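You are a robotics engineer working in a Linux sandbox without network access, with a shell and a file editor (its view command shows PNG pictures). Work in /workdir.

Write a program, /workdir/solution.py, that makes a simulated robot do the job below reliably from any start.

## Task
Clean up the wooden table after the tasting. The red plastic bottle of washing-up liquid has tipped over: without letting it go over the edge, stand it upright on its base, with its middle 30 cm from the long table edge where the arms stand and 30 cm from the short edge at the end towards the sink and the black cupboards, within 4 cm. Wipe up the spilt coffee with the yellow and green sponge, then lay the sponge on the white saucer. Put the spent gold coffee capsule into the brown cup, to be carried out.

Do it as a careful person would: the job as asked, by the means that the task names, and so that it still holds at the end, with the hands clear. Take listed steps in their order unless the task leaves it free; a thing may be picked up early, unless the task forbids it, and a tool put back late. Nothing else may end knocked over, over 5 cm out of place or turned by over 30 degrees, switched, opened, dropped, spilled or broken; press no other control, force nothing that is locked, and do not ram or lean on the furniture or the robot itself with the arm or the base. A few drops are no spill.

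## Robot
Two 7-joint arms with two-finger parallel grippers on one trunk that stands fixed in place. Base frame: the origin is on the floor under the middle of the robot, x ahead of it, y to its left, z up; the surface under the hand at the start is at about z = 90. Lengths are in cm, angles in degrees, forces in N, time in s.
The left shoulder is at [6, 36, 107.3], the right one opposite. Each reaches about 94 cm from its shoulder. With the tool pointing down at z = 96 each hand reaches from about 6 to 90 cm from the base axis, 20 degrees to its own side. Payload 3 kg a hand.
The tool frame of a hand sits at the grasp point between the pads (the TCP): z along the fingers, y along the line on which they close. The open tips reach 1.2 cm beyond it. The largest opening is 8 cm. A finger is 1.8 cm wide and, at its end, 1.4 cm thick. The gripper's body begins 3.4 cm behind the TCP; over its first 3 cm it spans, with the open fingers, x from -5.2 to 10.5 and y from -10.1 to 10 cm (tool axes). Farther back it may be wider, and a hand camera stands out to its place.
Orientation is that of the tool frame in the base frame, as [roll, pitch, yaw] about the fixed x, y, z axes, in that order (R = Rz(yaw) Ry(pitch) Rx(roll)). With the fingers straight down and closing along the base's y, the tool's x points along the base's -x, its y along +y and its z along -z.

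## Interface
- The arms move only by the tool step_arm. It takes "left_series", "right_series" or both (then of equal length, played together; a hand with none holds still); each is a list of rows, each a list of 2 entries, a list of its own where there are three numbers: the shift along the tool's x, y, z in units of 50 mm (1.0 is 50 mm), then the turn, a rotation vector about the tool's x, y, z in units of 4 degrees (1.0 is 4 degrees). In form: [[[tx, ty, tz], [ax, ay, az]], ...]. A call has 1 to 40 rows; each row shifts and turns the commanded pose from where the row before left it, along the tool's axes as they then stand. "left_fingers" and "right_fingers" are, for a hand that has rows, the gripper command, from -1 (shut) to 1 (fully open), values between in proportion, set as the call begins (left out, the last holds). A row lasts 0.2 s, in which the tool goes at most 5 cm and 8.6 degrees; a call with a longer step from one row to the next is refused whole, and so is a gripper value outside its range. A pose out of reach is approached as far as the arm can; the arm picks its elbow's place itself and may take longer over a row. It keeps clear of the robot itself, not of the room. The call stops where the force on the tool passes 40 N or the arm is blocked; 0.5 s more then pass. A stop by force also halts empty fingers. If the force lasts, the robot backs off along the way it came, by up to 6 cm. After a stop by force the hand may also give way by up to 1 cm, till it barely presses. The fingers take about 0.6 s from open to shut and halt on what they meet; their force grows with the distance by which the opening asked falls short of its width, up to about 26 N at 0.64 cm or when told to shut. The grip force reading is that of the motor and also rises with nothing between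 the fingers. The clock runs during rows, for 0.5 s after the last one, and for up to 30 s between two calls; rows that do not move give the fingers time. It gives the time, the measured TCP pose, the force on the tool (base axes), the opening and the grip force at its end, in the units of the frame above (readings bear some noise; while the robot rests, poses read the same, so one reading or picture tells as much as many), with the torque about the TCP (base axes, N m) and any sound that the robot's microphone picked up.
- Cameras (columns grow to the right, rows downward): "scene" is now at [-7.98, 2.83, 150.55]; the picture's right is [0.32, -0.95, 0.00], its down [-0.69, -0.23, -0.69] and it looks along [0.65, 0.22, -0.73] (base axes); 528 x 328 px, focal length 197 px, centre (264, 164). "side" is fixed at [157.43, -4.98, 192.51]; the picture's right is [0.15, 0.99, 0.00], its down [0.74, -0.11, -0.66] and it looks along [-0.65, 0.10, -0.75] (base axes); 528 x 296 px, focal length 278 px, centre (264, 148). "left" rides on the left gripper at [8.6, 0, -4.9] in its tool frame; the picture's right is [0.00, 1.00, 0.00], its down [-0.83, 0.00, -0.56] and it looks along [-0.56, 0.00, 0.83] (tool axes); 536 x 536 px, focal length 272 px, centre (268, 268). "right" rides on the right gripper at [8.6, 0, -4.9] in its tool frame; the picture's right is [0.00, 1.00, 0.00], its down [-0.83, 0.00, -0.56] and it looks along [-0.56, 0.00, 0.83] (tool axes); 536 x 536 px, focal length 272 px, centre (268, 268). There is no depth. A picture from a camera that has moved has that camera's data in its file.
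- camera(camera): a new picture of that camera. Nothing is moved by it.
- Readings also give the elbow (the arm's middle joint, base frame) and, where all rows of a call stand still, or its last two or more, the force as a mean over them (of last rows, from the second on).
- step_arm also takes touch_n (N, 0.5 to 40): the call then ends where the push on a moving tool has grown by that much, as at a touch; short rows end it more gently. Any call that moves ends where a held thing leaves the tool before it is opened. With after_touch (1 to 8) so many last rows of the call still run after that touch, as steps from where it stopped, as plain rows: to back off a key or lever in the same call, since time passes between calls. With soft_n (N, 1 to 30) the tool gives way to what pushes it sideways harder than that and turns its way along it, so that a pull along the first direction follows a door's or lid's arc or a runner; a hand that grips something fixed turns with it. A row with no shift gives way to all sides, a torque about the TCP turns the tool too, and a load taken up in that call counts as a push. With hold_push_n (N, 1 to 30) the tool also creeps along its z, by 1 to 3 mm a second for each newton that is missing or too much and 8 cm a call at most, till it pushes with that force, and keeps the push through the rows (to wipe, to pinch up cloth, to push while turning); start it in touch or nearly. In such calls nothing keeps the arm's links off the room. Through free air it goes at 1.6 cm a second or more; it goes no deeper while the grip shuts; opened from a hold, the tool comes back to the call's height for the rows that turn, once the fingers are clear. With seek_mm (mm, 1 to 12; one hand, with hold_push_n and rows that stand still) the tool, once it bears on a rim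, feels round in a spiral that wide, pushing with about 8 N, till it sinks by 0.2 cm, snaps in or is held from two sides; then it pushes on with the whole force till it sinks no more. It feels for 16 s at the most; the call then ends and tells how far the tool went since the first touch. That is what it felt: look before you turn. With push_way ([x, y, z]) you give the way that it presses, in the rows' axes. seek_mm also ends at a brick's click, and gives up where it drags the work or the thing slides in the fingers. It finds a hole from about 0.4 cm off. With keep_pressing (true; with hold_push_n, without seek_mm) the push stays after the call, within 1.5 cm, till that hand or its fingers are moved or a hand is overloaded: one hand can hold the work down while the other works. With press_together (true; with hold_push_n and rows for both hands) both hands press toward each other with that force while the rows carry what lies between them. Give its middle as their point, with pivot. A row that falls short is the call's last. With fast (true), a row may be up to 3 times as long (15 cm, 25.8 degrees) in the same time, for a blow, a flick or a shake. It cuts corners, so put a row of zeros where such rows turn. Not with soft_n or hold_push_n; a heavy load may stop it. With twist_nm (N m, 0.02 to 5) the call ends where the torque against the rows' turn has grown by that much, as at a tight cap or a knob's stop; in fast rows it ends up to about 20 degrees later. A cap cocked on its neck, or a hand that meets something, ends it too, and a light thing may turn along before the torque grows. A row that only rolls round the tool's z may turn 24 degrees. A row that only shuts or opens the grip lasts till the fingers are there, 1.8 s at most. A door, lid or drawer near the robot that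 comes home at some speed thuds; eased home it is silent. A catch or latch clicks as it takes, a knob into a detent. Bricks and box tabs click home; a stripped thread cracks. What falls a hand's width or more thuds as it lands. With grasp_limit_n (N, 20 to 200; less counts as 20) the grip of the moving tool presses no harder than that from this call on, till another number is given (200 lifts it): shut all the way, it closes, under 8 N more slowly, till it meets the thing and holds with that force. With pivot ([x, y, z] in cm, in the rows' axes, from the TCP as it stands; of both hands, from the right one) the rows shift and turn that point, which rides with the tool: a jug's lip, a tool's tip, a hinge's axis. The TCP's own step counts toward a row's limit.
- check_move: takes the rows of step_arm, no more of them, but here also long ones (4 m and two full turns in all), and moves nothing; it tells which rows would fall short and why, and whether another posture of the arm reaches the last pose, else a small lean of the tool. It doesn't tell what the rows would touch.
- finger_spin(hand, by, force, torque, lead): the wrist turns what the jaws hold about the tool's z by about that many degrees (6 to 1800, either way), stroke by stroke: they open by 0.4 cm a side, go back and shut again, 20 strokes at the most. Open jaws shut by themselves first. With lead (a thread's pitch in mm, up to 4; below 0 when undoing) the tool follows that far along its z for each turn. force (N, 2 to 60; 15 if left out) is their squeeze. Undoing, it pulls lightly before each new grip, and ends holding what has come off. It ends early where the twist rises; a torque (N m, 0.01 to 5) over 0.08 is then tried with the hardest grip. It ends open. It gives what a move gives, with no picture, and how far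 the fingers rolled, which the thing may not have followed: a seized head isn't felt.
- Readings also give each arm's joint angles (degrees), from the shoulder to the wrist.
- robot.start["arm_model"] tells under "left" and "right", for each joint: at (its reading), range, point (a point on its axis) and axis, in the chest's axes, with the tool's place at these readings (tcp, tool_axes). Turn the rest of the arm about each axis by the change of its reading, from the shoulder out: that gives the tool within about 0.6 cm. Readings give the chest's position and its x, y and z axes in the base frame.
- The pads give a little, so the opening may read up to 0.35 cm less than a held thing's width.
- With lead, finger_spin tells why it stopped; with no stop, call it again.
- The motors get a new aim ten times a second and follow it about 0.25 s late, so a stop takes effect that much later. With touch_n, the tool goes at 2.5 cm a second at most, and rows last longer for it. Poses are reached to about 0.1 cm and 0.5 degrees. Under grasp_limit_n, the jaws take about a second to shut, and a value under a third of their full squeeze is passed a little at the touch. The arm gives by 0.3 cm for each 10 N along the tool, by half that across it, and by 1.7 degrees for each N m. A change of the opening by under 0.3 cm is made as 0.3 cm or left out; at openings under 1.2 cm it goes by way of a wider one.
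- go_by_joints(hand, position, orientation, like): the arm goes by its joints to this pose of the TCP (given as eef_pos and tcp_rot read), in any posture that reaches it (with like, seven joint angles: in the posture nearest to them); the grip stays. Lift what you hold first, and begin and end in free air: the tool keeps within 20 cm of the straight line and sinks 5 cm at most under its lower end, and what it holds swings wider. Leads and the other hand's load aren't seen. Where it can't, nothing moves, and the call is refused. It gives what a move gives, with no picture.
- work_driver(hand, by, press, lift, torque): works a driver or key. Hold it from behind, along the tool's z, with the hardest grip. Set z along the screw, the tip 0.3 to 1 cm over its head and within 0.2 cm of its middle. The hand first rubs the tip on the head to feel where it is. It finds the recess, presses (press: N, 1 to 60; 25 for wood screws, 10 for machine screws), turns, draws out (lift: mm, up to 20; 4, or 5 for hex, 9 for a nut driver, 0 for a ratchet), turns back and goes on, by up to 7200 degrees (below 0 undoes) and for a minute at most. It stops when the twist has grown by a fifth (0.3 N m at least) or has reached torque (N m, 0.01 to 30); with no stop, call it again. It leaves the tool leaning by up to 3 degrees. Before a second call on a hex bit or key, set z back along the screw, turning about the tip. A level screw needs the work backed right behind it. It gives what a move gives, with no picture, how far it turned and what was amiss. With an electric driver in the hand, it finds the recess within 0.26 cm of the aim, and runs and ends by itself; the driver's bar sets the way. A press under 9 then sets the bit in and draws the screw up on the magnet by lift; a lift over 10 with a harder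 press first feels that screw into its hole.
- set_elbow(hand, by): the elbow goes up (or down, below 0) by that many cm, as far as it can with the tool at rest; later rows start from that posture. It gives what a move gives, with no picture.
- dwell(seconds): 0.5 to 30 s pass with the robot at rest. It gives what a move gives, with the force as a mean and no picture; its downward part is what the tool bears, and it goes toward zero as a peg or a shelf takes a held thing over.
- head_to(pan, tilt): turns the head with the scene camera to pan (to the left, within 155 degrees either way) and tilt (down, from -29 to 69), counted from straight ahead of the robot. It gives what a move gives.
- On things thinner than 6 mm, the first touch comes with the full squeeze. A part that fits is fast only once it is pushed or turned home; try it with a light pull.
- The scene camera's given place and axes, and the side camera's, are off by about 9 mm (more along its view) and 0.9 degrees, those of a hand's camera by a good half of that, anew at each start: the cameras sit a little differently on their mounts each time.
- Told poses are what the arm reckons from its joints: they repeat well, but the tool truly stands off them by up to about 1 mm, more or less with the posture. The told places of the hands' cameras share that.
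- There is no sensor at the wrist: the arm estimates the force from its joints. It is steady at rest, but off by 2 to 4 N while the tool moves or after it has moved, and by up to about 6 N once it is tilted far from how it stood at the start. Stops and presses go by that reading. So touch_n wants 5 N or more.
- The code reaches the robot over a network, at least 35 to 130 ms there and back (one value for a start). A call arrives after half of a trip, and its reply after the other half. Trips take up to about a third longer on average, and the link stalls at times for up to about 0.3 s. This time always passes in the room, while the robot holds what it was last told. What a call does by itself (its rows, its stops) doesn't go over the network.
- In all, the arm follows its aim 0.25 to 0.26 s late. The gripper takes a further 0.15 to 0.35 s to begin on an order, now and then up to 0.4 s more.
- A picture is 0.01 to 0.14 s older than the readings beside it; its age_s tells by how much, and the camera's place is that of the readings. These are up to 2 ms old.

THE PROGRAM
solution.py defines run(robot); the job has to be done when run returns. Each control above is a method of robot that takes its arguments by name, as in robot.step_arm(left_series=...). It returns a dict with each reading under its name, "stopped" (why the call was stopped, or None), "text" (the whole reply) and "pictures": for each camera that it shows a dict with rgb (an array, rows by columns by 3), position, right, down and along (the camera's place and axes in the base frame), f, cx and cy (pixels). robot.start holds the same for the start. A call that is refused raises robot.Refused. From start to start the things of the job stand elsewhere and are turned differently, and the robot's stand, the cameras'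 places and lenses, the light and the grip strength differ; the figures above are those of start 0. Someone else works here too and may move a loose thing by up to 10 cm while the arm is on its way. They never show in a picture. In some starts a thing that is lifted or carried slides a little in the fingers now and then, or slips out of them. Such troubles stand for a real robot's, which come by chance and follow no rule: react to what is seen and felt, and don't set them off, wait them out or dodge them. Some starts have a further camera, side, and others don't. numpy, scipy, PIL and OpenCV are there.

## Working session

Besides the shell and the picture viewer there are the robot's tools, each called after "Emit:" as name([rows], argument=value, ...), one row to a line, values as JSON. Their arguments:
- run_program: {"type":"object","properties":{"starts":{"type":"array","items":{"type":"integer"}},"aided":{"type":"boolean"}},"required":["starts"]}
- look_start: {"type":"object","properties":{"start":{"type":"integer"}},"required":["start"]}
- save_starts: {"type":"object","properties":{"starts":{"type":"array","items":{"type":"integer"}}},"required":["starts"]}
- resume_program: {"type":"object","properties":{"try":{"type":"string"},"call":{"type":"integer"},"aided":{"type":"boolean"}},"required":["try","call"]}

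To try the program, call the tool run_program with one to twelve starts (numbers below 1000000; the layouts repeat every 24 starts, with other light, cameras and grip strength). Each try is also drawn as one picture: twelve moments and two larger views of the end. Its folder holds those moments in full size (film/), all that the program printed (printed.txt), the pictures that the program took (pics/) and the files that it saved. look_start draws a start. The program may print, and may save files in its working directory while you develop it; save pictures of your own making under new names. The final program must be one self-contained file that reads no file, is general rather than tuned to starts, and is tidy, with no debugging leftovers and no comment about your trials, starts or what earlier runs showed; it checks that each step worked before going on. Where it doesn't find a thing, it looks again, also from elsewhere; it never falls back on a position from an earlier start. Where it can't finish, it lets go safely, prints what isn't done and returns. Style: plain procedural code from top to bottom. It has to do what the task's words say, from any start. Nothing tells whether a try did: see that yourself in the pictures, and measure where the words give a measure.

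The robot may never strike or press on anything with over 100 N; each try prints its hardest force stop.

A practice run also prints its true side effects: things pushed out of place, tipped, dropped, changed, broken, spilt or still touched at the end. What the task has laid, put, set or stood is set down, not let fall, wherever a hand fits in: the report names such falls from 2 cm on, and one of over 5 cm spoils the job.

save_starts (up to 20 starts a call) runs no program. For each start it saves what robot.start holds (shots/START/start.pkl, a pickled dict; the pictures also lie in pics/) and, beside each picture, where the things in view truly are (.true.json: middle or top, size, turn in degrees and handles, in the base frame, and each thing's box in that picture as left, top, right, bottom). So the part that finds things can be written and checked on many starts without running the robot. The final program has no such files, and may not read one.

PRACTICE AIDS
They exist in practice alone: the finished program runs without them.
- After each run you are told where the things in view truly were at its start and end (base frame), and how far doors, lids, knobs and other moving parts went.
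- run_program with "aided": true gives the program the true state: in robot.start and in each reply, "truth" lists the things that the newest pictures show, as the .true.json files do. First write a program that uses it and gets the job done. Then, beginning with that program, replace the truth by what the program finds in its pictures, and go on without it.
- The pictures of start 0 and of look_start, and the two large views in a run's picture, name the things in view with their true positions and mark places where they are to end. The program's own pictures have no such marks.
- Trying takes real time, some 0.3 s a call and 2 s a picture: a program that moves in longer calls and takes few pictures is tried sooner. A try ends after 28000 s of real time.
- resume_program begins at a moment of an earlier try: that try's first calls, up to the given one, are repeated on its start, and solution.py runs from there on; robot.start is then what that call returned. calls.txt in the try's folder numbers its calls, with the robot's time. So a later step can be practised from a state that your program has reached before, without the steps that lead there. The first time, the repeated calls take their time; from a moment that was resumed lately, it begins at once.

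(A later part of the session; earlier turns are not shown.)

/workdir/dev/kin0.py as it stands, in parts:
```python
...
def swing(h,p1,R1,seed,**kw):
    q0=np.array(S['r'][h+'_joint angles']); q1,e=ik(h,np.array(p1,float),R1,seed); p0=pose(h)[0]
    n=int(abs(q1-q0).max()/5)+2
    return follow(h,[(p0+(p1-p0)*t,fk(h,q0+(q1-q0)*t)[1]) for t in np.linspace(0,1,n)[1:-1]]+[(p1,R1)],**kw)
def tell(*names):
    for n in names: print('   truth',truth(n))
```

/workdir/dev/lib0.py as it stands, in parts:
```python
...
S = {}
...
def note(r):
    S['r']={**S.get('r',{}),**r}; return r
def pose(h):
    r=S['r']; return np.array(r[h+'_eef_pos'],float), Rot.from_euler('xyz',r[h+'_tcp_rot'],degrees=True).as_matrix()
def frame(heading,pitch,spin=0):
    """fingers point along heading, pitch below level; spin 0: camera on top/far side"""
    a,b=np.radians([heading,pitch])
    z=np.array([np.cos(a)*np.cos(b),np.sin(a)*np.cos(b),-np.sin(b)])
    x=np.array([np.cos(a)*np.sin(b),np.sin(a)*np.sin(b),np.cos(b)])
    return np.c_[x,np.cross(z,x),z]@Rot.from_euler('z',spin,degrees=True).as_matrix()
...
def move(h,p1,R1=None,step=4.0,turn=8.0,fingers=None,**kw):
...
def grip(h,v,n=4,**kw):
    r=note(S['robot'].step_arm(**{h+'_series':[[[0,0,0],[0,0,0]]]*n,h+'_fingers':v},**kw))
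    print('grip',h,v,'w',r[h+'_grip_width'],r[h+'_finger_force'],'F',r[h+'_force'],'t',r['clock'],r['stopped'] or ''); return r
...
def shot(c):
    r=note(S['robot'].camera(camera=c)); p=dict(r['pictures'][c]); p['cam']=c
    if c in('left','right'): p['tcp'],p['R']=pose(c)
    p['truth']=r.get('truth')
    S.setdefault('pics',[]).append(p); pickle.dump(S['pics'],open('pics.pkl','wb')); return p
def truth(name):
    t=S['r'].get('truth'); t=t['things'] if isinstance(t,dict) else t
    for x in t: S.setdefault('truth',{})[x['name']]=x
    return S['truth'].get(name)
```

View /workdir/runs/010_start14/pics/000_side.png

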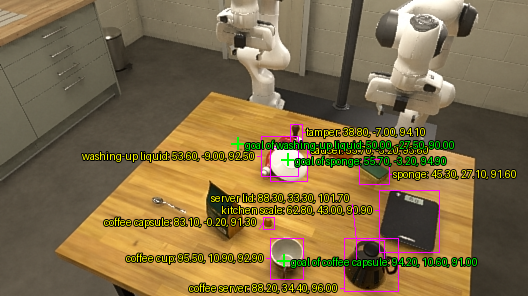

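View /workdir/runs/010_start14/pics/000_scene.png

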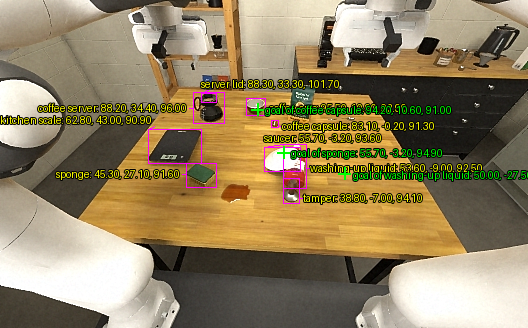

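```bash
cd /workdir && cat dev/summ.py; python3 dev/summ.py 2>&1 | head -80; cat dev/e6.py
```

```text
import json,glob,pickle
for s in range(40):
    th={}
    for f in glob.glob(f'shots/{s}/pics/*.true.json'):
        for t in json.load(open(f))['things']: th[t['name']]=t
    st=pickle.load(open(f'shots/{s}/start.pkl','rb'))
    def c(n):
        t=th.get(n)
        if not t: return 'NA'
        return '%s/%s'%(t.get('centre',t.get('top')),t.get('yaw'))+('' if not t.get('tilt') else ' t%d'%t['tilt'])
    print(s,'T',c('tasting table'),th['tasting table']['size'],'B',c('washing-up liquid'),'Sp',c('sponge'),'Sa',c('saucer'),'Cap',c('coffee capsule'),'Cup',c('coffee cup'),'Tam',c('tamper'), 'Sc',c('kitchen scale'), len(th))
0 T [70.0, 22.5, 90.0]/-90.0 [116.5, 96.0] B [49.9, 13.1, 92.5]/-91.0 t90 Sp [29.1, 53.3, 91.6]/None Sa [77.1, 35.9, 91.0]/-175.0 Cap [63.7, 10.3, 91.3]/37.0 Cup [98.1, 22.7, 92.9]/102.0 Tam [35.9, 13.0, 94.1]/-90.0 Sc [60.0, 63.0, 90.9]/-90.0 9
1 T [70.0, 12.4, 90.0]/-90.0 [116.5, 96.0] B [45.9, 6.8, 92.5]/-91.0 t90 Sp [29.7, 57.1, 91.6]/None Sa [55.2, 33.2, 91.0]/-118.0 Cap [62.1, 15.3, 91.3]/-116.0 Cup [96.0, 21.3, 92.9]/-142.0 Tam [31.9, 6.7, 94.1]/-90.0 Sc [56.0, 56.7, 90.9]/-90.0 9
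2 T [75.0, 7.5, 90.0]/-90.0 [116.5, 96.0] B [50.9, 2.0, 92.5]/-91.0 t90 Sp [34.9, 53.4, 91.6]/None Sa [65.4, 18.9, 91.0]/83.0 Cap [95.7, 21.8, 91.3]/-72.0 Cup [91.2, 7.3, 92.9]/-164.0 Tam [36.9, 1.9, 94.1]/-90.0 Sc [61.0, 51.9, 90.9]/-90.0 9
3 T [70.0, 32.4, 90.0]/-90.0 [116.5, 96.0] B [52.8, 17.9, 92.5]/-115.0 t90 Sp [24.9, 66.3, 91.6]/None Sa [57.3, 22.8, 93.5]/-3.0 t160 Cap [77.0, 21.8, 91.3]/127.0 Cup [100.6, 32.5, 92.9]/179.0 Tam [34.6, 23.0, 94.1]/-90.0 Sc NA 8
4 T [70.0, 12.5, 90.0]/-90.0 [116.5, 96.0] B [55.2, 3.1, 92.5]/-91.0 t90 Sp [42.7, 41.2, 91.6]/None Sa [62.8, 22.6, 91.0]/-53.0 Cap [71.4, 39.4, 91.3]/-38.0 Cup [91.0, 17.8, 92.9]/123.0 Tam [41.2, 3.0, 94.1]/-90.0 Sc NA 7
5 T [70.0, -27.5, 90.0]/-90.0 [116.5, 96.0] B [55.5, -36.9, 92.5]/-91.0 t90 Sp [25.1, -3.8, 91.6]/None Sa [65.9, -12.4, 91.0]/-109.0 Cap [83.9, -15.6, 91.3]/-117.0 Cup [99.4, -19.4, 92.9]/156.0 Tam [41.5, -37.0, 94.1]/-90.0 Sc [65.6, 13.0, 90.9]/-90.0 10
6 T [70.0, 2.4, 90.0]/-90.0 [116.5, 96.0] B [58.9, -7.1, 92.5]/-90.0 t90 Sp [44.1, 38.5, 91.6]/None Sa [56.2, 10.0, 91.0]/-79.0 Cap [75.7, -49.9, 91.3]/47.0 Cup [94.2, 6.8, 92.9]/-108.0 Tam [42.8, -7.0, 94.1]/-90.0 Sc [66.8, 43.0, 90.9]/-90.0 10
7 T [70.0, -7.5, 90.0]/-90.0 [116.5, 96.0] B [49.7, -16.9, 92.5]/-91.0 t90 Sp [24.7, 34.6, 91.6]/None Sa [64.9, 10.8, 91.0]/91.0 Cap [75.8, 6.9, 91.3]/84.0 Cup [91.5, -4.1, 92.9]/22.0 Tam [35.7, -17.0, 94.1]/-90.0 Sc [59.8, 33.0, 90.9]/-90.0 12
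8 T [75.0, 7.4, 90.0]/-90.0 [116.5, 96.0] B [50.9, 1.6, 92.5]/-91.0 t90 Sp [47.9, 36.2, 91.6]/None Sa [74.5, 29.6, 91.0]/167.0 Cap [68.9, 6.0, 91.3]/120.0 Cup [95.2, 22.0, 92.9]/175.0 Tam [36.9, 1.5, 94.1]/-90.0 Sc NA 8
9 T [70.0, 12.5, 90.0]/-90.0 [116.5, 96.0] B [48.9, 3.1, 92.5]/-91.0 t90 Sp [38.7, 56.2, 91.6]/None Sa [60.6, 16.6, 91.0]/15.0 Cap [76.7, 39.6, 91.3]/177.0 Cup [99.5, 21.3, 92.9]/-128.0 Tam [34.9, 3.0, 94.1]/-90.0 Sc NA 8
10 T [70.0, 12.5, 90.0]/-90.0 [116.5, 96.0] B [53.6, 3.1, 92.5]/-91.0 t90 Sp [39.3, 36.6, 91.6]/None Sa [59.9, 32.9, 91.0]/112.0 Cap [78.4, 22.7, 91.3]/15.0 Cup [99.0, 15.6, 92.9]/-157.0 Tam [39.6, 3.0, 94.1]/-90.0 Sc [63.7, 53.0, 90.9]/-90.0 9
11 T [80.0, 7.4, 90.0]/-90.0 [116.5, 96.0] B [57.3, 0.2, 92.5]/-106.0 t90 Sp [44.0, 61.5, 91.6]/None Sa [68.7, 8.3, 91.0]/156.0 Cap [89.5, -7.4, 91.3]/61.0 Cup [96.8, 9.2, 92.9]/-157.0 Tam [42.0, 1.2, 94.1]/-90.0 Sc NA 8
12 T [70.0, 12.5, 90.0]/-90.0 [116.5, 96.0] B [47.9, 11.0, 92.5]/-86.0 t90 Sp [34.0, 67.0, 91.6]/None Sa [57.6, 8.5, 92.1]/-117.0 t22 Cap [71.4, 43.9, 91.3]/-136.0 Cup [96.5, 26.3, 92.9]/-20.0 Tam [32.0, 10.2, 94.1]/-90.0 Sc [56.0, 60.2, 90.9]/-90.0 9
13 T [70.0, 12.5, 90.0]/-90.0 [116.5, 96.0] B [49.1, 3.1, 92.5]/-91.0 t90 Sp [28.7, 24.1, 91.6]/None Sa [60.0, 12.3, 91.0]/-55.0 Cap [70.0, -2.4, 91.3]/42.0 Cup [83.5, 19.1, 92.9]/10.0 Tam [35.1, 3.0, 94.1]/-90.0 Sc [59.2, 53.0, 90.9]/-90.0 10
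14 T [70.0, 2.5, 90.0]/-90.0 [116.5, 96.0] B [53.6, -9.0, 92.5]/-96.0 t90 Sp [45.3, 27.1, 91.6]/None Sa [55.7, -3.2, 93.6]/138.0 t159 Cap [83.1, -0.2, 91.3]/-146.0 Cup [95.5, 10.9, 92.9]/-165.0 Tam [38.8, -7.0, 94.1]/-90.0 Sc [62.8, 43.0, 90.9]/-90.0 11
15 T [70.0, -7.6, 90.0]/-90.0 [116.5, 96.0] B [45.9, -10.3, 92.5]/-91.0 t90 Sp [32.9, 21.1, 91.6]/None Sa [58.7, 4.1, 91.0]/-116.0 Cap [79.1, -4.1, 91.3]/-154.0 Cup [92.7, -2.4, 92.9]/27.0 Tam [31.9, -10.4, 94.1]/-90.0 Sc [56.0, 39.6, 90.9]/-90.0 9
16 T [80.0, 2.4, 90.0]/-90.0 [116.5, 96.0] B [55.9, -3.7, 92.5]/-91.0 t90 Sp [36.5, 23.7, 91.6]/None Sa [69.2, 24.7, 91.0]/122.0 Cap [58.1, 10.3, 91.3]/-12.0 Cup [91.5, 7.3, 92.9]/-102.0 Tam NA Sc [66.0, 46.2, 90.9]/-90.0 8
17 T [70.0, 2.4, 90.0]/-90.0 [116.5, 96.0] B [46.6, -1.7, 93.5]/-90.0 t85 Sp [30.9, 53.1, 91.6]/None Sa [52.5, -1.9, 91.7]/-153.0 t14 Cap [76.7, 13.9, 91.3]/-147.0 Cup [94.5, 7.9, 92.9]/132.0 Tam NA Sc [56.0, 48.3, 90.9]/-90.0 9
18 T [70.0, -27.5, 90.0]/-90.0 [116.5, 96.0] B [56.3, -36.9, 92.5]/-91.0 t90 Sp [29.7, -4.5, 91.6]/None Sa [63.0, -18.6, 91.0]/-3.0 Cap [89.2, -11.6, 91.3]/-138.0 Cup [99.1, -28.8, 92.9]/-94.0 Tam [42.3, -37.0, 94.1]/-90.0 Sc [66.4, 13.0, 90.9]/-90.0 11
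19 T [70.0, 7.5, 90.0]/-90.0 [116.5, 96.0] B [46.6, 2.9, 92.5]/-108.0 t90 Sp [34.1, 30.9, 91.6]/None Sa [55.2, 5.7, 93.5]/-44.0 t160 Cap [51.0, 30.1, 91.3]/27.0 Cup [94.8, 24.4, 92.9]/10.0 Tam [32.0, 4.4, 94.1]/-90.0 Sc [56.0, 54.4, 90.9]/-90.0 9
20 T [70.0, 2.5, 90.0]/-90.0 [116.5, 96.0] B [55.3, -6.9, 92.5]/-91.0 t90 Sp [34.6, 40.4, 91.6]/None Sa [52.7, 25.4, 91.0]/-90.0 Cap [60.1, -1.9, 91.3]/-13.0 Cup [94.3, 14.9, 92.9]/100.0 Tam [41.3, -7.0, 94.1]/-90.0 Sc [65.4, 43.0, 90.9]/-90.0 9
21 T [75.0, 12.4, 90.0]/-90.0 [116.5, 96.0] B [59.4, 3.1, 92.5]/-91.0 t90 Sp [36.4, 36.6, 91.6]/None Sa [66.3, 20.1, 91.0]/-22.0 Cap [76.7, 4.7, 91.3]/-26.0 Cup [95.2, 26.9, 92.9]/179.0 Tam [45.4, 3.0, 94.1]/-90.0 Sc NA 8
22 T [70.0, 2.4, 90.0]/-90.0 [116.5, 96.0] B [55.9, -6.9, 92.5]/-91.0 t90 Sp [44.2, 52.4, 91.6]/None Sa [55.9, 11.7, 91.0]/-28.0 Cap [74.5, -12.4, 91.3]/116.0 Cup [92.3, 10.1, 92.9]/6.0 Tam [41.9, -7.0, 94.1]/-90.0 Sc [66.0, 43.0, 90.9]/-90.0 9
23 T [70.0, 22.4, 90.0]/-90.0 [116.5, 96.0] B [50.0, 13.1, 92.5]/-91.0 t90 Sp [35.3, 72.0, 91.6]/None Sa [64.8, 43.6, 91.0]/170.0 Cap [65.4, 14.2, 91.3]/-23.0 Cup [100.3, 29.7, 92.9]/116.0 Tam [36.0, 13.0, 94.1]/-90.0 Sc NA 7
24 T [70.0, 22.5, 90.0]/-90.0 [116.5, 96.0] B [49.9, 13.1, 92.5]/-91.0 t90 Sp [29.1, 53.3, 91.6]/None Sa [77.1, 35.9, 91.0]/-175.0 Cap [63.7, 10.3, 91.3]/37.0 Cup [98.1, 22.7, 92.9]/102.0 Tam [35.9, 13.0, 94.1]/-90.0 Sc NA 8
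25 T [70.0, 12.5, 90.0]/-90.0 [116.5, 96.0] B [45.9, 6.8, 92.5]/-91.0 t90 Sp [29.7, 57.1, 91.6]/None Sa [55.2, 33.2, 91.0]/-117.0 Cap [62.1, 15.3, 91.3]/-115.0 Cup [96.0, 21.3, 92.9]/-142.0 Tam [31.9, 6.7, 94.1]/-90.0 Sc [56.0, 56.7, 90.9]/-90.0 9
26 T [75.0, 7.5, 90.0]/-90.0 [116.5, 96.0] B [50.9, 2.0, 92.5]/-91.0 t90 Sp [34.9, 53.4, 91.6]/None Sa [65.4, 18.9, 91.0]/83.0 Cap [95.7, 21.8, 91.3]/-72.0 Cup [91.2, 7.3, 92.9]/-164.0 Tam [36.9, 1.9, 94.1]/-90.0 Sc [61.0, 51.9, 90.9]/-90.0 9
27 T [70.0, 32.4, 90.0]/-90.0 [116.5, 96.0] B [52.8, 17.9, 92.5]/-115.0 t90 Sp [24.9, 66.3, 91.6]/None Sa [57.3, 22.8, 93.5]/-3.0 t160 Cap [77.0, 21.8, 91.3]/127.0 Cup [100.6, 32.5, 92.9]/179.0 Tam [34.6, 23.0, 94.1]/-90.0 Sc NA 8
28 T [70.0, 12.5, 90.0]/-90.0 [116.5, 96.0] B [55.2, 3.1, 92.5]/-91.0 t90 Sp [42.7, 41.2, 91.6]/None Sa [62.8, 22.6, 91.0]/-53.0 Cap [71.4, 39.4, 91.3]/-38.0 Cup [91.0, 17.8, 92.9]/123.0 Tam [41.2, 3.0, 94.1]/-90.0 Sc [65.3, 53.0, 90.9]/-90.0 9
29 T [70.0, -27.6, 90.0]/-90.0 [116.5, 96.0] B [55.5, -36.9, 92.5]/-91.0 t90 Sp [25.1, -3.8, 91.6]/None Sa [65.9, -12.4, 91.0]/-109.0 Cap [83.9, -15.6, 91.3]/-117.0 Cup [99.4, -19.5, 92.9]/156.0 Tam [41.5, -37.0, 94.1]/-90.0 Sc [65.6, 13.0, 90.9]/-90.0 11
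30 T [70.0, 2.5, 90.0]/-90.0 [116.5, 96.0] B [58.9, -7.1, 92.5]/-90.0 t90 Sp [44.1, 38.5, 91.6]/None Sa [56.2, 10.0, 91.0]/-79.0 Cap [75.7, -49.9, 91.3]/47.0 Cup [94.2, 6.8, 92.9]/-108.0 Tam [42.8, -7.0, 94.1]/-90.0 Sc [66.8, 43.0, 90.9]/-90.0 10
31 T [70.0, -7.6, 90.0]/-90.0 [116.5, 96.0] B [49.7, -16.9, 92.5]/-91.0 t90 Sp [24.7, 34.6, 91.6]/None Sa [64.9, 10.8, 91.0]/91.0 Cap [75.8, 6.9, 91.3]/84.0 Cup [91.5, -4.1, 92.9]/22.0 Tam [35.7, -17.0, 94.1]/-90.0 Sc [59.8, 33.0, 90.9]/-90.0 10
32 T [75.0, 7.4, 90.0]/-90.0 [116.5, 96.0] B [50.9, 1.6, 92.5]/-91.0 t90 Sp [47.9, 36.2, 91.6]/None Sa [74.5, 29.6, 91.0]/167.0 Cap [68.9, 6.0, 91.3]/120.0 Cup [95.2, 22.0, 92.9]/175.0 Tam [36.9, 1.5, 94.1]/-90.0 Sc [61.0, 51.5, 90.9]/-90.0 9
33 T [70.0, 12.4, 90.0]/-90.0 [116.5, 96.0] B [48.9, 3.1, 92.5]/-91.0 t90 Sp [38.7, 56.2, 91.6]/None Sa [60.6, 16.6, 91.0]/15.0 Cap [76.7, 39.6, 91.3]/177.0 Cup [99.5, 21.3, 92.9]/-128.0 Tam [34.9, 3.0, 94.1]/-90.0 Sc [59.0, 53.0, 90.9]/-90.0 9
34 T [70.0, 12.5, 90.0]/-90.0 [116.5, 96.0] B [53.6, 3.1, 92.5]/-91.0 t90 Sp [39.3, 36.6, 91.6]/None Sa [59.9, 32.9, 91.0]/112.0 Cap [78.4, 22.7, 91.3]/15.0 Cup [99.0, 15.6, 92.9]/-157.0 Tam [39.6, 3.0, 94.1]/-90.0 Sc [63.7, 53.0, 90.9]/-90.0 9
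35 T [80.0, 7.4, 90.0]/-90.0 [116.5, 96.0] B [57.3, 0.2, 92.5]/-106.0 t90 Sp [44.0, 61.5, 91.6]/None Sa [68.7, 8.3, 91.0]/156.0 Cap [89.5, -7.4, 91.3]/61.0 Cup [96.8, 9.2, 92.9]/-157.0 Tam NA Sc [66.0, 51.2, 90.9]/-90.0 8
36 T [70.0, 12.4, 90.0]/-90.0 [116.5, 96.0] B [47.9, 11.0, 92.5]/-86.0 t90 Sp [34.0, 67.0, 91.6]/None Sa [57.6, 8.5, 92.1]/-117.0 t22 Cap [71.4, 43.9, 91.3]/-136.0 Cup [96.5, 26.2, 92.9]/-20.0 Tam [32.0, 10.2, 94.1]/-90.0 Sc NA 9
37 T [70.0, 12.4, 90.0]/-90.0 [116.5, 96.0] B [49.1, 3.1, 92.5]/-91.0 t90 Sp [28.7, 24.1, 91.6]/None Sa [60.0, 12.3, 91.0]/-55.0 Cap [70.0, -2.4, 91.3]/42.0 Cup [83.5, 19.1, 92.9]/10.0 Tam [35.1, 3.0, 94.1]/-90.0 Sc [59.2, 53.0, 90.9]/-90.0 10
38 T [70.0, 2.4, 90.0]/-90.0 [116.5, 96.0] B [53.6, -9.1, 92.5]/-96.0 t90 Sp [45.3, 27.1, 91.6]/None Sa [55.7, -3.2, 93.6]/138.0 t159 Cap [83.1, -0.2, 91.3]/-146.0 Cup [95.5, 10.9, 92.9]/-165.0 Tam [38.8, -7.0, 94.1]/-90.0 Sc [62.8, 43.0, 90.9]/-90.0 12
39 T [70.0, -7.5, 90.0]/-90.0 [116.5, 96.0] B [45.9, -10.3, 92.5]/-91.0 t90 Sp [32.9, 21.1, 91.6]/None Sa [58.7, 4.1, 91.0]/-115.0 Cap [79.1, -4.1, 91.3]/-154.0 Cup [92.7, -2.4, 92.9]/27.0 Tam [31.9, -10.4, 94.1]/-90.0 Sc [56.0, 39.6, 90.9]/-90.0 11
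def run(robot):
    S['robot']=robot; note(robot.start); S['model']=robot.start['arm_model']
    move('left',[30,55,125])
    B=truth('washing-up liquid'); b=np.array(B['centre']); hd=B['yaw']+90
    ax=np.array([np.cos(np.radians(hd)),np.sin(np.radians(hd)),0]); lat=np.array([-ax[1],ax[0],0])
    sa=np.array(truth('saucer')['centre']); ss=(sa-b)@ax+11.25; sl=(sa-b)@lat; print('saucer s,l',ss,sl)
    s,op=(9.0,8) if ss>17 else (21.9,3.0)
    g=b+ax*(s-11.25); g[2]=92.9; R=frame(hd,90 if s<15 else 100)
    swing('right',g+[0,0,20],R,[40,20,0,90,0,90,-140]); shot('right')
    move('right',g+[0,0,6],fingers=op/4-1); shot('right')
    move('right',g,step=0.6,touch_n=5); shot('right'); shot('scene'); tell('washing-up liquid','saucer')
    grip('right',-1,6); tell('washing-up liquid','saucer')
    d=-np.sign(sl)*lat+(0.4*ax if s>15 else 0*ax)
    for k in (2,4,6,8,10):
        move('right',g+d*k,step=0.4); tell('washing-up liquid','saucer'); print(S['r']['text'].split('head pan')[1])
    shot('scene')
    grip('right',op/4-1,5); move('right',pose('right')[0]+[0,0,20]); shot('right')
```

```bash
cd /workdir && cat > dev/e8.py <<'EOF'
def run(robot):
    S['robot']=robot; note(robot.start); S['model']=robot.start['arm_model']
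    sa=np.array(truth('saucer')['centre'])
    if truth('saucer')['tilt']>5:
        robot.dwell(seconds=3); return
    move('right',[30,-45,125])
    d={(55,33):3.3,(63,23):4.0,(60,33):4.7}[(round(sa[0]),round(sa[1]))]
    g=np.r_[sa[:2]-[10,0],91.7]; R=frame(0,90)
    swing('left',g+[0,0,15],R,[0,20,0,90,0,90,-180]); move('left',g+[0,0,3],fingers=-0.7)
    move('left',g,step=0.6,touch_n=6)
    move('left',g+[10-7.5-0.8+d,0,0],step=0.4)
    move('left',pose('left')[0]+[-1,0,0])
    move('left',pose('left')[0]+[0,0,15]); shot('left')
EOF
cat dev/lib0.py dev/kin0.py dev/e8.py > solution.py
```

```text
(no output)
```

Emit:
run_program(starts=[14,12,1,4,10], aided=true)

```text
start 14: the program ran to its end; ended at 4 s after 1 calls; force stops 0; side effects: sponge was laid on the spill, not wiped over it; picture: runs/011_start14/film.png
truly, at the start (base frame, cm): washing-up liquid middle [53.6, -9.0, 92.5], turned -96.0 degrees; tasting table top [70.0, 2.5, 90.0], turned -90.0 degrees; sponge middle [45.3, 27.1, 91.6]; saucer middle [55.7, -3.2, 93.6], turned 138.0 degrees; coffee capsule middle [83.1, -0.2, 91.3], turned -146.0 degrees; coffee cup middle [95.5, 10.9, 92.9], turned -165.0 degrees; kitchen scale tare button middle [54.2, 37.5, 91.9], slid to -0.0 (shut 0.0, open 0.2); kitchen scale middle [62.8, 43.0, 90.9], turned -90.0 degrees; server lid middle [88.3, 33.3, 101.7], turned -86.0 degrees; tamper middle [38.8, -7.0, 94.1], turned -90.0 degrees; coffee server middle [88.2, 34.4, 96.0], turned -86.0 degrees
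truly, at the end (base frame, cm): washing-up liquid middle [53.6, -9.0, 92.5], turned -96.0 degrees; tasting table top [70.0, 2.5, 90.0], turned -90.0 degrees; sponge middle [45.3, 27.1, 91.6]; saucer middle [55.7, -3.2, 93.6], turned 138.0 degrees; coffee capsule middle [83.1, -0.2, 91.3], turned -146.0 degrees; coffee cup middle [95.5, 10.9, 92.9], turned -165.0 degrees; kitchen scale tare button middle [54.2, 37.5, 91.9], slid to -0.0 (shut 0.0, open 0.2); kitchen scale middle [62.8, 43.0, 90.9], turned -90.0 degrees; server lid middle [88.3, 33.3, 101.7], turned -86.0 degrees; tamper middle [38.8, -7.0, 94.1], turned -90.0 degrees; coffee server middle [88.2, 34.4, 96.0], turned -86.0 degrees
truly, parts that move: kitchen scale tare button slides from 0 (shut) to 2 (open) mm: -0 at the start, -0 to -0 on the way, -0 at the end

start 12: the program ran to its end; ended at 4 s after 1 calls; force stops 0; side effects: sponge was laid on the spill, not wiped over it; picture: runs/011_start12/film.png
truly, at the start (base frame, cm): washing-up liquid middle [47.9, 11.0, 92.5], turned -86.0 degrees; tasting table top [70.0, 12.5, 90.0], turned -90.0 degrees; sponge middle [34.0, 67.0, 91.6]; saucer middle [57.6, 8.5, 92.1], turned -117.0 degrees; coffee capsule middle [71.4, 43.9, 91.3], turned -136.0 degrees; coffee cup middle [96.5, 26.3, 92.9], turned -20.0 degrees; kitchen scale tare button middle [47.4, 54.7, 91.9], slid to -0.0 (shut 0.0, open 0.2); tamper middle [32.0, 10.2, 94.1], turned -90.0 degrees; kitchen scale middle [56.0, 60.2, 90.9], turned -90.0 degrees
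truly, at the end (base frame, cm): washing-up liquid middle [47.9, 11.0, 92.5], turned -86.0 degrees; tasting table top [70.0, 12.5, 90.0], turned -90.0 degrees; sponge middle [34.0, 67.0, 91.6]; saucer middle [57.6, 8.5, 92.1], turned -117.0 degrees; coffee capsule middle [71.4, 43.9, 91.3], turned -136.0 degrees; coffee cup middle [96.5, 26.3, 92.9], turned -20.0 degrees; kitchen scale tare button middle [47.4, 54.7, 91.9], slid to -0.0 (shut 0.0, open 0.2); tamper middle [32.0, 10.2, 94.1], turned -90.0 degrees; kitchen scale middle [56.0, 60.2, 90.9], turned -90.0 degrees
truly, parts that move: kitchen scale tare button slides from 0 (shut) to 2 (open) mm: -0 at the start, -0 to -0 on the way, -0 at the end

start 1: the program ran to its end; ended at 19 s after 8 calls; force stops 0; side effects: sponge was laid on the spill, not wiped over it; picture: runs/011_start1/film.png
truly, at the start (base frame, cm): washing-up liquid middle [45.9, 6.8, 92.5], turned -91.0 degrees; tasting table top [70.0, 12.4, 90.0], turned -90.0 degrees; sponge middle [29.7, 57.1, 91.6]; saucer middle [55.2, 33.2, 91.0], turned -118.0 degrees; coffee capsule middle [62.1, 15.3, 91.3], turned -116.0 degrees; coffee cup middle [96.0, 21.3, 92.9], turned -142.0 degrees; kitchen scale tare button middle [47.4, 51.2, 91.9], slid to -0.0 (shut 0.0, open 0.2); tamper middle [31.9, 6.7, 94.1], turned -90.0 degrees; kitchen scale middle [56.0, 56.7, 90.9], turned -90.0 degrees
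truly, at the end (base frame, cm): washing-up liquid middle [45.9, 6.8, 92.5], turned -91.0 degrees; tasting table top [70.0, 12.4, 90.0], turned -90.0 degrees; sponge middle [29.7, 57.1, 91.6]; saucer middle [47.0, 36.3, 91.0], turned -82.0 degrees; coffee capsule middle [62.1, 15.3, 91.3], turned -116.0 degrees; coffee cup middle [96.0, 21.3, 92.9], turned -142.0 degrees; kitchen scale tare button middle [47.4, 51.2, 91.9], slid to -0.0 (shut 0.0, open 0.2); kitchen scale middle [56.0, 56.7, 90.9], turned -90.0 degrees; tamper middle [31.9, 6.7, 94.1], turned -90.0 degrees; server lid middle [88.3, 43.3, 101.7], turned -86.0 degrees; coffee server middle [88.2, 44.4, 96.0], turned -86.0 degrees
truly, parts that move: kitchen scale tare button slides from 0 (shut) to 2 (open) mm: -0 at the start, -0 to -0 on the way, -0 at the end
move right [ 30. -45. 125.] err [ 0.    0.01 -0.03] rot 0.1 F [2.6, -1.7, 0.3] T [0.2, 0.23, 0.04] w 7.99 0.1 q [20.4, -59.4, -20.8, 135.1, -18.1, 101.9, 5.5] t 3.2 
follow left [ 45.2  33.2 106.7] err [-0.02 -0.06 -0.03] rot 0.2 F [2.2, 1.5, 2.1] T [-0.17, 0.08, 0.05] w 7.99 0.1 q [30.3, -29.5, -24.2, 146.2, -13.5, 61.8, -164.6] t 10.5 
move left [45.2 33.2 94.7] err [ 0.07 -0.06 -0.02] rot 0.3 F [4.2, 3.2, 1.4] T [-0.33, 0.35, 0.05] w 1.19 0.1 q [31.9, -16.7, -29.3, 155.4, -12.5, 39.9, -166.7] t 12.2 
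move left [45.2 33.2 91.7] err [0.02 0.   0.96] rot 0.1 F [2.6, 1.9, 5.3] T [-0.2, 0.1, 0.04] w 1.18 0.1 q [32.5, -13.5, -30.2, 156.4, -11.3, 35.7, -167.8] t 14.0 stopped in row 5 (left hand): the force on the tool changed by as much as was asked; the commanded pose now lies on the row's line, as far along as the tool got
move left [50.2 33.2 91.7] err [-0.08 -0.03  0.45] rot 0.1 F [-3.7, 1.2, 17.1] T [-0.02, 0.33, 0.04] w 1.19 0.2 q [35.1, -3.8, -31.8, 147.7, -3.1, 35.6, -174.1] t 17.1 
move left [49.12 33.17 92.15] err [ 0.26 -0.02  0.  ] rot 0.5 F [6.9, 0.7, 12.8] T [-0.12, 0.07, -0.03] w 1.19 0.1 q [34.7, -5.4, -31.6, 149.5, -4.7, 34.7, -172.9] t 17.9 
move left [ 49.38  33.15 107.15] err [-0.19  0.03 -0.5 ] rot 0.4 F [1.8, 0.6, 1.2] T [-0.07, 0.2, -0.01] w 1.19 0.1 q [32.1, -22.0, -26.7, 140.0, -11.1, 60.1, -167.4] t 19.2

start 4: the program ran to its end; ended at 19 s after 8 calls; force stops 0; side effects: sponge was laid on the spill, not wiped over it; picture: runs/011_start4/film.png
truly, at the start (base frame, cm): washing-up liquid middle [55.2, 3.1, 92.5], turned -91.0 degrees; tasting table top [70.0, 12.5, 90.0], turned -90.0 degrees; sponge middle [42.7, 41.2, 91.6]; saucer middle [62.8, 22.6, 91.0], turned -53.0 degrees; coffee capsule middle [71.4, 39.4, 91.3], turned -38.0 degrees; coffee cup middle [91.0, 17.8, 92.9], turned 123.0 degrees; tamper middle [41.2, 3.0, 94.1], turned -90.0 degrees
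truly, at the end (base frame, cm): washing-up liquid middle [55.2, 3.1, 92.5], turned -91.0 degrees; tasting table top [70.0, 12.5, 90.0], turned -90.0 degrees; sponge middle [42.7, 41.2, 91.6]; saucer middle [66.8, 23.0, 91.0], turned -50.0 degrees; coffee capsule middle [71.4, 39.4, 91.3], turned -38.0 degrees; coffee cup middle [91.0, 17.8, 92.9], turned 123.0 degrees; tamper middle [41.2, 3.0, 94.1], turned -90.0 degrees; kitchen scale middle [65.3, 53.0, 90.9], turned -90.0 degrees; server lid middle [88.3, 43.3, 101.7], turned -86.0 degrees; coffee server middle [88.2, 44.4, 96.0], turned -86.0 degrees; coffee bag middle [89.2, -3.1, 99.2], turned -109.0 degrees
truly, parts that move: kitchen scale tare button slides from 0 (shut) to 2 (open) mm: -0 at the start, -0 to -0 on the way, -0 at the end
move right [ 30. -45. 125.] err [ 0.   -0.04 -0.01] rot 0.2 F [1.2, 1.0, 0.1] T [-0.06, 0.16, 0.06] w 7.99 0.2 q [17.9, -58.7, -19.8, 135.2, -16.9, 101.3, 3.8] t 3.0 
follow left [ 52.8  22.6 106.7] err [ 0.    0.01 -0.04] rot 0.1 F [-1.0, 0.5, -0.1] T [0.15, 0.0, 0.16] w 7.99 0.0 q [42.2, -11.0, -25.2, 130.5, -5.4, 59.7, -159.9] t 10.2 
move left [52.8 22.6 94.7] err [0.04 0.03 0.07] rot 0.2 F [-1.8, -1.1, 2.5] T [0.19, -0.21, 0.07] w 1.22 0.0 q [41.8, 0.2, -25.8, 138.5, -0.1, 41.3, -163.9] t 11.4 
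move left [52.8 22.6 91.7] err [-0.01 -0.04 -0.06] rot 0.0 F [-2.6, -1.0, 2.7] T [0.16, -0.28, 0.14] w 1.22 0.0 q [41.3, 4.3, -25.1, 139.5, 2.8, 36.6, -165.9] t 13.2 
move left [58.5 22.6 91.7] err [-0.03 -0.08 -0.01] rot 0.1 F [-1.7, -1.1, 1.3] T [0.16, -0.1, 0.01] w 1.22 0.1 q [41.6, 13.1, -27.2, 128.5, 8.9, 40.2, -171.7] t 16.8 
move left [57.47 22.52 91.69] err [-0.02  0.04 -0.05] rot 0.2 F [-0.6, -0.9, 0.7] T [0.27, -0.12, 0.12] w 1.22 0.1 q [42.0, 11.5, -27.3, 130.6, 8.0, 39.3, -170.9] t 17.6 
move left [ 57.45  22.56 106.64] err [-0.02  0.   -0.02] rot 0.1 F [-1.5, -2.0, 0.7] T [0.32, -0.26, 0.08] w 1.22 0.1 q [41.8, -2.8, -26.8, 122.2, -1.7, 60.1, -164.1] t 19.0

start 10: the program ran to its end; ended at 20 s after 8 calls; force stops 0; side effects: sponge was laid on the spill, not wiped over it; picture: runs/011_start10/film.png
truly, at the start (base frame, cm): washing-up liquid middle [53.6, 3.1, 92.5], turned -91.0 degrees; tasting table top [70.0, 12.5, 90.0], turned -90.0 degrees; sponge middle [39.3, 36.6, 91.6]; saucer middle [59.9, 32.9, 91.0], turned 112.0 degrees; coffee capsule middle [78.4, 22.7, 91.3], turned 15.0 degrees; coffee cup middle [99.0, 15.6, 92.9], turned -157.0 degrees; kitchen scale tare button middle [55.1, 47.5, 91.9], slid to -0.0 (shut 0.0, open 0.2); tamper middle [39.6, 3.0, 94.1], turned -90.0 degrees; kitchen scale middle [63.7, 53.0, 90.9], turned -90.0 degrees
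truly, at the end (base frame, cm): washing-up liquid middle [53.6, 3.1, 92.5], turned -91.0 degrees; tasting table top [70.0, 12.5, 90.0], turned -90.0 degrees; sponge middle [39.3, 36.6, 91.6]; saucer middle [64.7, 32.7, 91.0], turned 110.0 degrees; coffee capsule middle [78.4, 22.7, 91.3], turned 15.0 degrees; coffee cup middle [99.0, 15.6, 92.9], turned -157.0 degrees; kitchen scale tare button middle [55.1, 47.5, 91.9], slid to -0.0 (shut 0.0, open 0.2); kitchen scale middle [63.7, 53.0, 90.9], turned -90.0 degrees; server lid middle [88.3, 43.3, 101.7], turned -86.0 degrees; tamper middle [39.6, 3.0, 94.1], turned -90.0 degrees; coffee server middle [88.2, 44.4, 96.0], turned -86.0 degrees
truly, parts that move: kitchen scale tare button slides from 0 (shut) to 2 (open) mm: -0 at the start, -0 to -0 on the way, -0 at the end
move right [ 30. -45. 125.] err [-0.03  0.06  0.03] rot 0.1 F [-2.3, 0.6, -0.5] T [0.07, -0.23, 0.0] w 7.99 0.0 q [16.4, -58.3, -18.9, 135.3, -16.2, 101.1, 2.9] t 2.8 
follow left [ 49.9  32.9 106.7] err [-0.09  0.    0.11] rot 0.2 F [-1.4, 1.5, -0.5] T [-0.3, -0.11, 0.11] w 7.99 0.0 q [29.7, -20.2, -24.1, 138.7, -9.6, 60.2, -168.4] t 10.2 
move left [49.9 32.9 94.7] err [-0.03  0.    0.05] rot 0.2 F [-1.7, 1.8, -0.3] T [-0.25, -0.1, 0.08] w 1.22 0.1 q [30.7, -7.8, -27.1, 147.1, -5.8, 40.2, -171.7] t 11.6 
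move left [49.9 32.9 91.7] err [ 0.06 -0.05 -0.1 ] rot 0.0 F [0.5, 1.1, -0.3] T [-0.16, 0.19, 0.14] w 1.22 0.0 q [31.2, -3.0, -27.4, 148.1, -2.8, 34.9, -173.9] t 13.4 
move left [56.3 32.9 91.7] err [ 0.07 -0.04  0.07] rot 0.0 F [-2.7, 1.0, 0.0] T [-0.27, -0.22, 0.06] w 1.22 0.1 q [30.2, 7.1, -26.3, 135.8, 4.8, 38.1, -179.9] t 17.2 
move left [55.37 32.86 91.77] err [0.01 0.02 0.  ] rot 0.1 F [1.2, -0.5, -0.7] T [0.06, 0.06, 0.0] w 1.22 0.1 q [30.3, 5.5, -26.4, 137.9, 3.7, 37.4, -179.1] t 18.0 
move left [ 55.38  32.88 106.77] err [-0.08  0.04 -0.01] rot 0.1 F [-0.5, -0.1, -1.8] T [-0.04, 0.09, -0.12] w 1.22 0.1 q [29.4, -9.7, -24.8, 129.1, -5.0, 59.9, -172.7] t 19.4
```

```bash
cd /workdir && cat runs/008_start14/calls.txt; grep -E "saucer|move" runs/008_start14/printed.txt | cut -c1-230; cat runs/008_start19/calls.txt; grep -E "saucer" runs/008_start19/printed.txt | cut -c1-230; printf 'def run(robot):\n    robot.dwell(seconds=0.5)\n' > solution.py
```

```text
1 2.8 s step_arm
2 10.2 s step_arm
3 10.3 s camera
4 11.8 s step_arm
5 11.9 s camera
6 14.9 s step_arm
7 15.1 s camera
8 15.2 s camera
9 17.4 s step_arm
10 19.3 s step_arm
11 21.1 s step_arm
12 22.9 s step_arm
13 24.8 s step_arm
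14 26.6 s step_arm
15 26.7 s camera
16 28.6 s step_arm
17 30.2 s step_arm
18 30.3 s camera
move left [ 30.  55. 125.] err [ 0.01 -0.03 -0.02] rot 0.1 F [2.5, -2.2, 0.2] T [0.17, 0.25, -0.12] w 7.99 0.1 q [-7.9, -47.9, -18.3, 131.2, -13.5, 95.0, -21.7] t 2.8 
saucer s,l 12.732230893320985 5.987736765998057
move right [ 64.19 -10.11  98.9 ] err [0.04 0.02 0.07] rot 0.2 F [0.8, 1.2, 0.8] T [0.09, 0.08, 0.0] w 2.99 0.1 q [10.2, 25.5, 14.7, 94.9, -1.5, 69.1, -149.1] t 11.8 
move right [ 64.19 -10.11  92.9 ] err [ 0.01  0.01 -0.02] rot 0.0 F [1.1, -0.1, 2.2] T [0.14, 0.14, 0.12] w 2.99 0.0 q [10.3, 29.5, 14.5, 98.0, -2.6, 62.0, -148.8] t 14.9 
   truth {'name': 'saucer', 'centre': [55.7, -3.2, 93.6], 'size': [15.0, 14.8, 2.0], 'yaw': 138.0, 'tilt': 159, 'foot_top_z': [89.2, 97.9]}
   truth {'name': 'saucer', 'centre': [55.7, -3.2, 93.6], 'size': [15.0, 14.8, 2.0], 'yaw': 138.0, 'tilt': 159, 'foot_top_z': [89.2, 97.9]}
move right [ 64.78 -12.19  92.9 ] err [-0.06  0.04 -0.03] rot 0.6 F [1.1, 2.1, 1.1] T [0.1, 0.31, -0.14] w 1.71 40.4 q [8.7, 29.0, 14.1, 98.8, -2.5, 61.8, -150.6] t 19.3 
   truth {'name': 'saucer', 'centre': [56.2, -4.1, 93.5], 'size': [15.0, 14.8, 2.0], 'yaw': 144.0, 'tilt': 160, 'foot_top_z': [89.3, 97.7]}
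move right [ 65.36 -14.26  92.9 ] err [-0.03 -0.05 -0.03] rot 0.3 F [1.9, 3.3, 0.7] T [0.03, 0.35, -0.38] w 1.69 40.5 q [7.1, 28.7, 13.7, 99.2, -2.5, 61.8, -152.5] t 21.1 
   truth {'name': 'saucer', 'centre': [56.4, -5.5, 93.5], 'size': [15.0, 14.8, 2.0], 'yaw': 149.0, 'tilt': 160, 'foot_top_z': [89.3, 97.6]}
move right [ 65.95 -16.33  92.9 ] err [ 0.08  0.03 -0.04] rot 0.2 F [1.6, 1.8, 0.3] T [0.11, 0.42, -0.35] w 1.69 40.8 q [5.6, 28.8, 13.3, 98.9, -2.6, 62.2, -154.4] t 22.9 
   truth {'name': 'saucer', 'centre': [56.8, -6.2, 93.4], 'size': [15.0, 14.8, 2.0], 'yaw': 154.0, 'tilt': 161, 'foot_top_z': [89.3, 97.5]}
move right [ 66.54 -18.4   92.9 ] err [-0.06  0.04  0.03] rot 0.1 F [0.2, 1.5, -0.3] T [0.04, 0.16, -0.25] w 1.69 41.4 q [4.1, 28.5, 12.9, 99.3, -2.7, 62.1, -156.2] t 24.8 
   truth {'name': 'saucer', 'centre': [57.0, -6.4, 93.1], 'size': [15.0, 14.8, 2.0], 'yaw': 156.0, 'tilt': 163, 'foot_top_z': [89.4, 96.7]}
move right [ 67.12 -20.48  92.9 ] err [ 0.05 -0.04 -0.05] rot 0.3 F [1.3, 1.4, 0.7] T [0.02, 0.36, -0.21] w 1.69 40.4 q [4.4, 28.5, 10.3, 99.0, -1.8, 62.3, -159.0] t 26.6 
   truth {'name': 'saucer', 'centre': [57.1, -5.4, 91.0], 'size': [15.0, 14.8, 2.0], 'yaw': 154.0, 'tilt': 180, 'foot_top_z': [90.0, 92.0]}
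move right [ 67.15 -20.51 112.96] err [ 0.08 -0.07 -0.03] rot 0.2 F [0.9, -0.8, 0.6] T [0.19, 0.25, 0.0] w 3.01 0.0 q [3.3, 20.3, 12.2, 81.4, -0.6, 87.9, -158.7] t 30.2 
1 1.8 s step_arm
2 8.6 s step_arm
3 8.7 s camera
4 10.2 s step_arm
5 10.3 s camera
6 13.3 s step_arm
7 13.4 s camera
8 13.5 s camera
9 15.8 s step_arm
10 18.3 s step_arm
11 19.9 s step_arm
12 21.8 s step_arm
13 23.6 s step_arm
14 25.2 s step_arm
15 25.3 s camera
16 28.1 s step_arm
17 29.7 s step_arm
18 29.8 s camera
saucer s,l 18.56383845588847 5.3205043972509785
   truth {'name': 'saucer', 'centre': [55.2, 5.7, 93.5], 'size': [15.0, 14.8, 2.0], 'yaw': -44.0, 'tilt': 160, 'foot_top_z': [89.6, 97.4]}
   truth {'name': 'saucer', 'centre': [55.2, 5.7, 93.5], 'size': [15.0, 14.8, 2.0], 'yaw': -44.0, 'tilt': 160, 'foot_top_z': [89.6, 97.4]}
   truth {'name': 'saucer', 'centre': [55.7, 4.8, 93.3], 'size': [15.0, 14.8, 2.0], 'yaw': -37.0, 'tilt': 162, 'foot_top_z': [89.4, 97.1]}
   truth {'name': 'saucer', 'centre': [55.9, 4.4, 93.0], 'size': [15.0, 14.8, 2.0], 'yaw': -32.0, 'tilt': 164, 'foot_top_z': [89.8, 96.2]}
   truth {'name': 'saucer', 'centre': [56.5, 5.1, 91.0], 'size': [15.0, 14.8, 2.0], 'yaw': -29.0, 'tilt': 180, 'foot_top_z': [90.0, 92.0]}
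   truth {'name': 'saucer', 'centre': [56.5, 5.1, 91.0], 'size': [15.0, 14.8, 2.0], 'yaw': -29.0, 'tilt': 180, 'foot_top_z': [90.0, 92.0]}
   truth {'name': 'saucer', 'centre': [56.5, 5.1, 91.0], 'size': [15.0, 14.8, 2.0], 'yaw': -29.0, 'tilt': 180, 'foot_top_z': [90.0, 92.0]}
```

Emit:
resume_program(try="runs/008_start14", call=13, aided=true)

```text
start 14: the program ran to its end; ended at 26 s after 1 calls; force stops 0; side effects: soap is still touched; sponge was laid on the spill, not wiped over it; picture: runs/012_start14/film.png
truly, at the start (base frame, cm): washing-up liquid middle [53.6, -9.0, 92.5], turned -96.0 degrees; tasting table top [70.0, 2.5, 90.0], turned -90.0 degrees; sponge middle [45.3, 27.1, 91.6]; saucer middle [55.7, -3.2, 93.6], turned 138.0 degrees; coffee capsule middle [83.1, -0.2, 91.3], turned -146.0 degrees; coffee cup middle [95.5, 10.9, 92.9], turned -165.0 degrees; kitchen scale tare button middle [54.2, 37.5, 91.9], slid to -0.0 (shut 0.0, open 0.2); kitchen scale middle [62.8, 43.0, 90.9], turned -90.0 degrees; server lid middle [88.3, 33.3, 101.7], turned -86.0 degrees; tamper middle [38.8, -7.0, 94.1], turned -90.0 degrees; coffee server middle [88.2, 34.4, 96.0], turned -86.0 degrees
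truly, at the end (base frame, cm): washing-up liquid middle [55.9, -17.1, 92.5], turned -97.0 degrees; tasting table top [70.0, 2.5, 90.0], turned -90.0 degrees; sponge middle [45.3, 27.1, 91.6]; saucer middle [57.0, -6.4, 93.1], turned 156.0 degrees; coffee capsule middle [83.1, -0.2, 91.3], turned -146.0 degrees; coffee cup middle [95.5, 10.9, 92.9], turned -165.0 degrees; coffee bag middle [89.2, -13.1, 99.2], turned -109.0 degrees; tamper middle [38.8, -7.0, 94.1], turned -90.0 degrees; teaspoon middle [90.0, -35.0, 90.7], turned -90.0 degrees; kitchen scale tare button middle [54.2, 37.5, 91.9], slid to -0.0 (shut 0.0, open 0.2)
truly, parts that move: kitchen scale tare button slides from 0 (shut) to 2 (open) mm: -0 at the start, -0 to -0 on the way, -0 at the end
```

Emit:
resume_program(try="runs/008_start19", call=11, aided=true)

```text
start 19: the program ran to its end; ended at 21 s after 1 calls; force stops 0; side effects: soap is still touched; sponge was laid on the spill, not wiped over it; picture: runs/013_start19/film.png
truly, at the start (base frame, cm): washing-up liquid middle [46.6, 2.9, 92.5], turned -108.0 degrees; tasting table top [70.0, 7.5, 90.0], turned -90.0 degrees; sponge middle [34.1, 30.9, 91.6]; saucer middle [55.2, 5.7, 93.5], turned -44.0 degrees; coffee capsule middle [51.0, 30.1, 91.3], turned 27.0 degrees; coffee cup middle [94.8, 24.4, 92.9], turned 10.0 degrees; kitchen scale tare button middle [47.4, 48.9, 91.9], slid to -0.0 (shut 0.0, open 0.2); kitchen scale middle [56.0, 54.4, 90.9], turned -90.0 degrees; tamper middle [32.0, 4.4, 94.1], turned -90.0 degrees
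truly, at the end (base frame, cm): washing-up liquid middle [45.4, -0.9, 92.5], turned -108.0 degrees; tasting table top [70.0, 7.5, 90.0], turned -90.0 degrees; sponge middle [34.1, 30.9, 91.6]; saucer middle [55.9, 4.4, 93.0], turned -32.0 degrees; coffee capsule middle [51.0, 30.1, 91.3], turned 27.0 degrees; coffee cup middle [94.8, 24.4, 92.9], turned 10.0 degrees; tamper middle [32.0, 4.4, 94.1], turned -90.0 degrees; kitchen scale tare button middle [47.4, 48.9, 91.9], slid to -0.0 (shut 0.0, open 0.2); kitchen scale middle [56.0, 54.4, 90.9], turned -90.0 degrees
truly, parts that move: kitchen scale tare button slides from 0 (shut) to 2 (open) mm: -0 at the start, -0 to -0 on the way, -0 at the end
```

Emit:
resume_program(try="runs/008_start19", call=13, aided=true)

```text
start 19: the program ran to its end; ended at 25 s after 1 calls; force stops 0; side effects: saucer was pushed out of place; soap is still touched; sponge was laid on the spill, not wiped over it; picture: runs/014_start19/film.png
truly, at the start (base frame, cm): washing-up liquid middle [46.6, 2.9, 92.5], turned -108.0 degrees; tasting table top [70.0, 7.5, 90.0], turned -90.0 degrees; sponge middle [34.1, 30.9, 91.6]; saucer middle [55.2, 5.7, 93.5], turned -44.0 degrees; coffee capsule middle [51.0, 30.1, 91.3], turned 27.0 degrees; coffee cup middle [94.8, 24.4, 92.9], turned 10.0 degrees; kitchen scale tare button middle [47.4, 48.9, 91.9], slid to -0.0 (shut 0.0, open 0.2); kitchen scale middle [56.0, 54.4, 90.9], turned -90.0 degrees; tamper middle [32.0, 4.4, 94.1], turned -90.0 degrees
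truly, at the end (base frame, cm): washing-up liquid middle [44.2, -4.7, 92.6], turned -108.0 degrees; tasting table top [70.0, 7.5, 90.0], turned -90.0 degrees; sponge middle [34.1, 30.9, 91.6]; saucer middle [56.5, 5.1, 91.0], turned -29.0 degrees; coffee capsule middle [51.0, 30.1, 91.3], turned 27.0 degrees; coffee cup middle [94.8, 24.4, 92.9], turned 10.0 degrees; tamper middle [32.0, 4.4, 94.1], turned -90.0 degrees; kitchen scale tare button middle [47.4, 48.9, 91.9], slid to -0.0 (shut 0.0, open 0.2); kitchen scale middle [56.0, 54.4, 90.9], turned -90.0 degrees
truly, parts that move: kitchen scale tare button slides from 0 (shut) to 2 (open) mm: -0 at the start, -0 to -0 on the way, -0 at the end
```

```bash
cd /workdir && cat > dev/e9.py <<'EOF'
def run(robot):
    S['robot']=robot; note(robot.start); S['model']=robot.start['arm_model']
    move('left',[30,55,125])
    B=truth('washing-up liquid'); b=np.array(B['centre']); hd=B['yaw']+90
    ax=np.array([np.cos(np.radians(hd)),np.sin(np.radians(hd)),0]); lat=np.array([-ax[1],ax[0],0])
    sa=np.array(truth('saucer')['centre']); ss=(sa-b)@ax+11.25; sl=(sa-b)@lat; print('saucer s,l',ss,sl)
    s=9.5
    g=b+ax*(s-11.25); g[2]=b[2]+0.2; R=frame(hd,90)
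    swing('right',g+[0,0,20],R,[40,20,0,90,0,90,-140]); shot('right')
    move('right',g+[0,0,6]); shot('right')
    move('right',g,step=0.6,touch_n=5); shot('right'); shot('scene'); tell('saucer')
    grip('right',-1,6); tell('washing-up liquid','saucer')
    for k in (1,2,4,8):
        move('right',g+[0,0,k],step=0.4); tell('saucer')
    shot('scene')
    move('right',g+[0,-20,8]); move('right',g+[0,-20,-2],step=0.5,touch_n=6)
    grip('right',1,5); move('right',pose('right')[0]+[0,0,20]); shot('right')
EOF
cat dev/lib0.py dev/kin0.py dev/e9.py > solution.py
```

```text
(no output)
```

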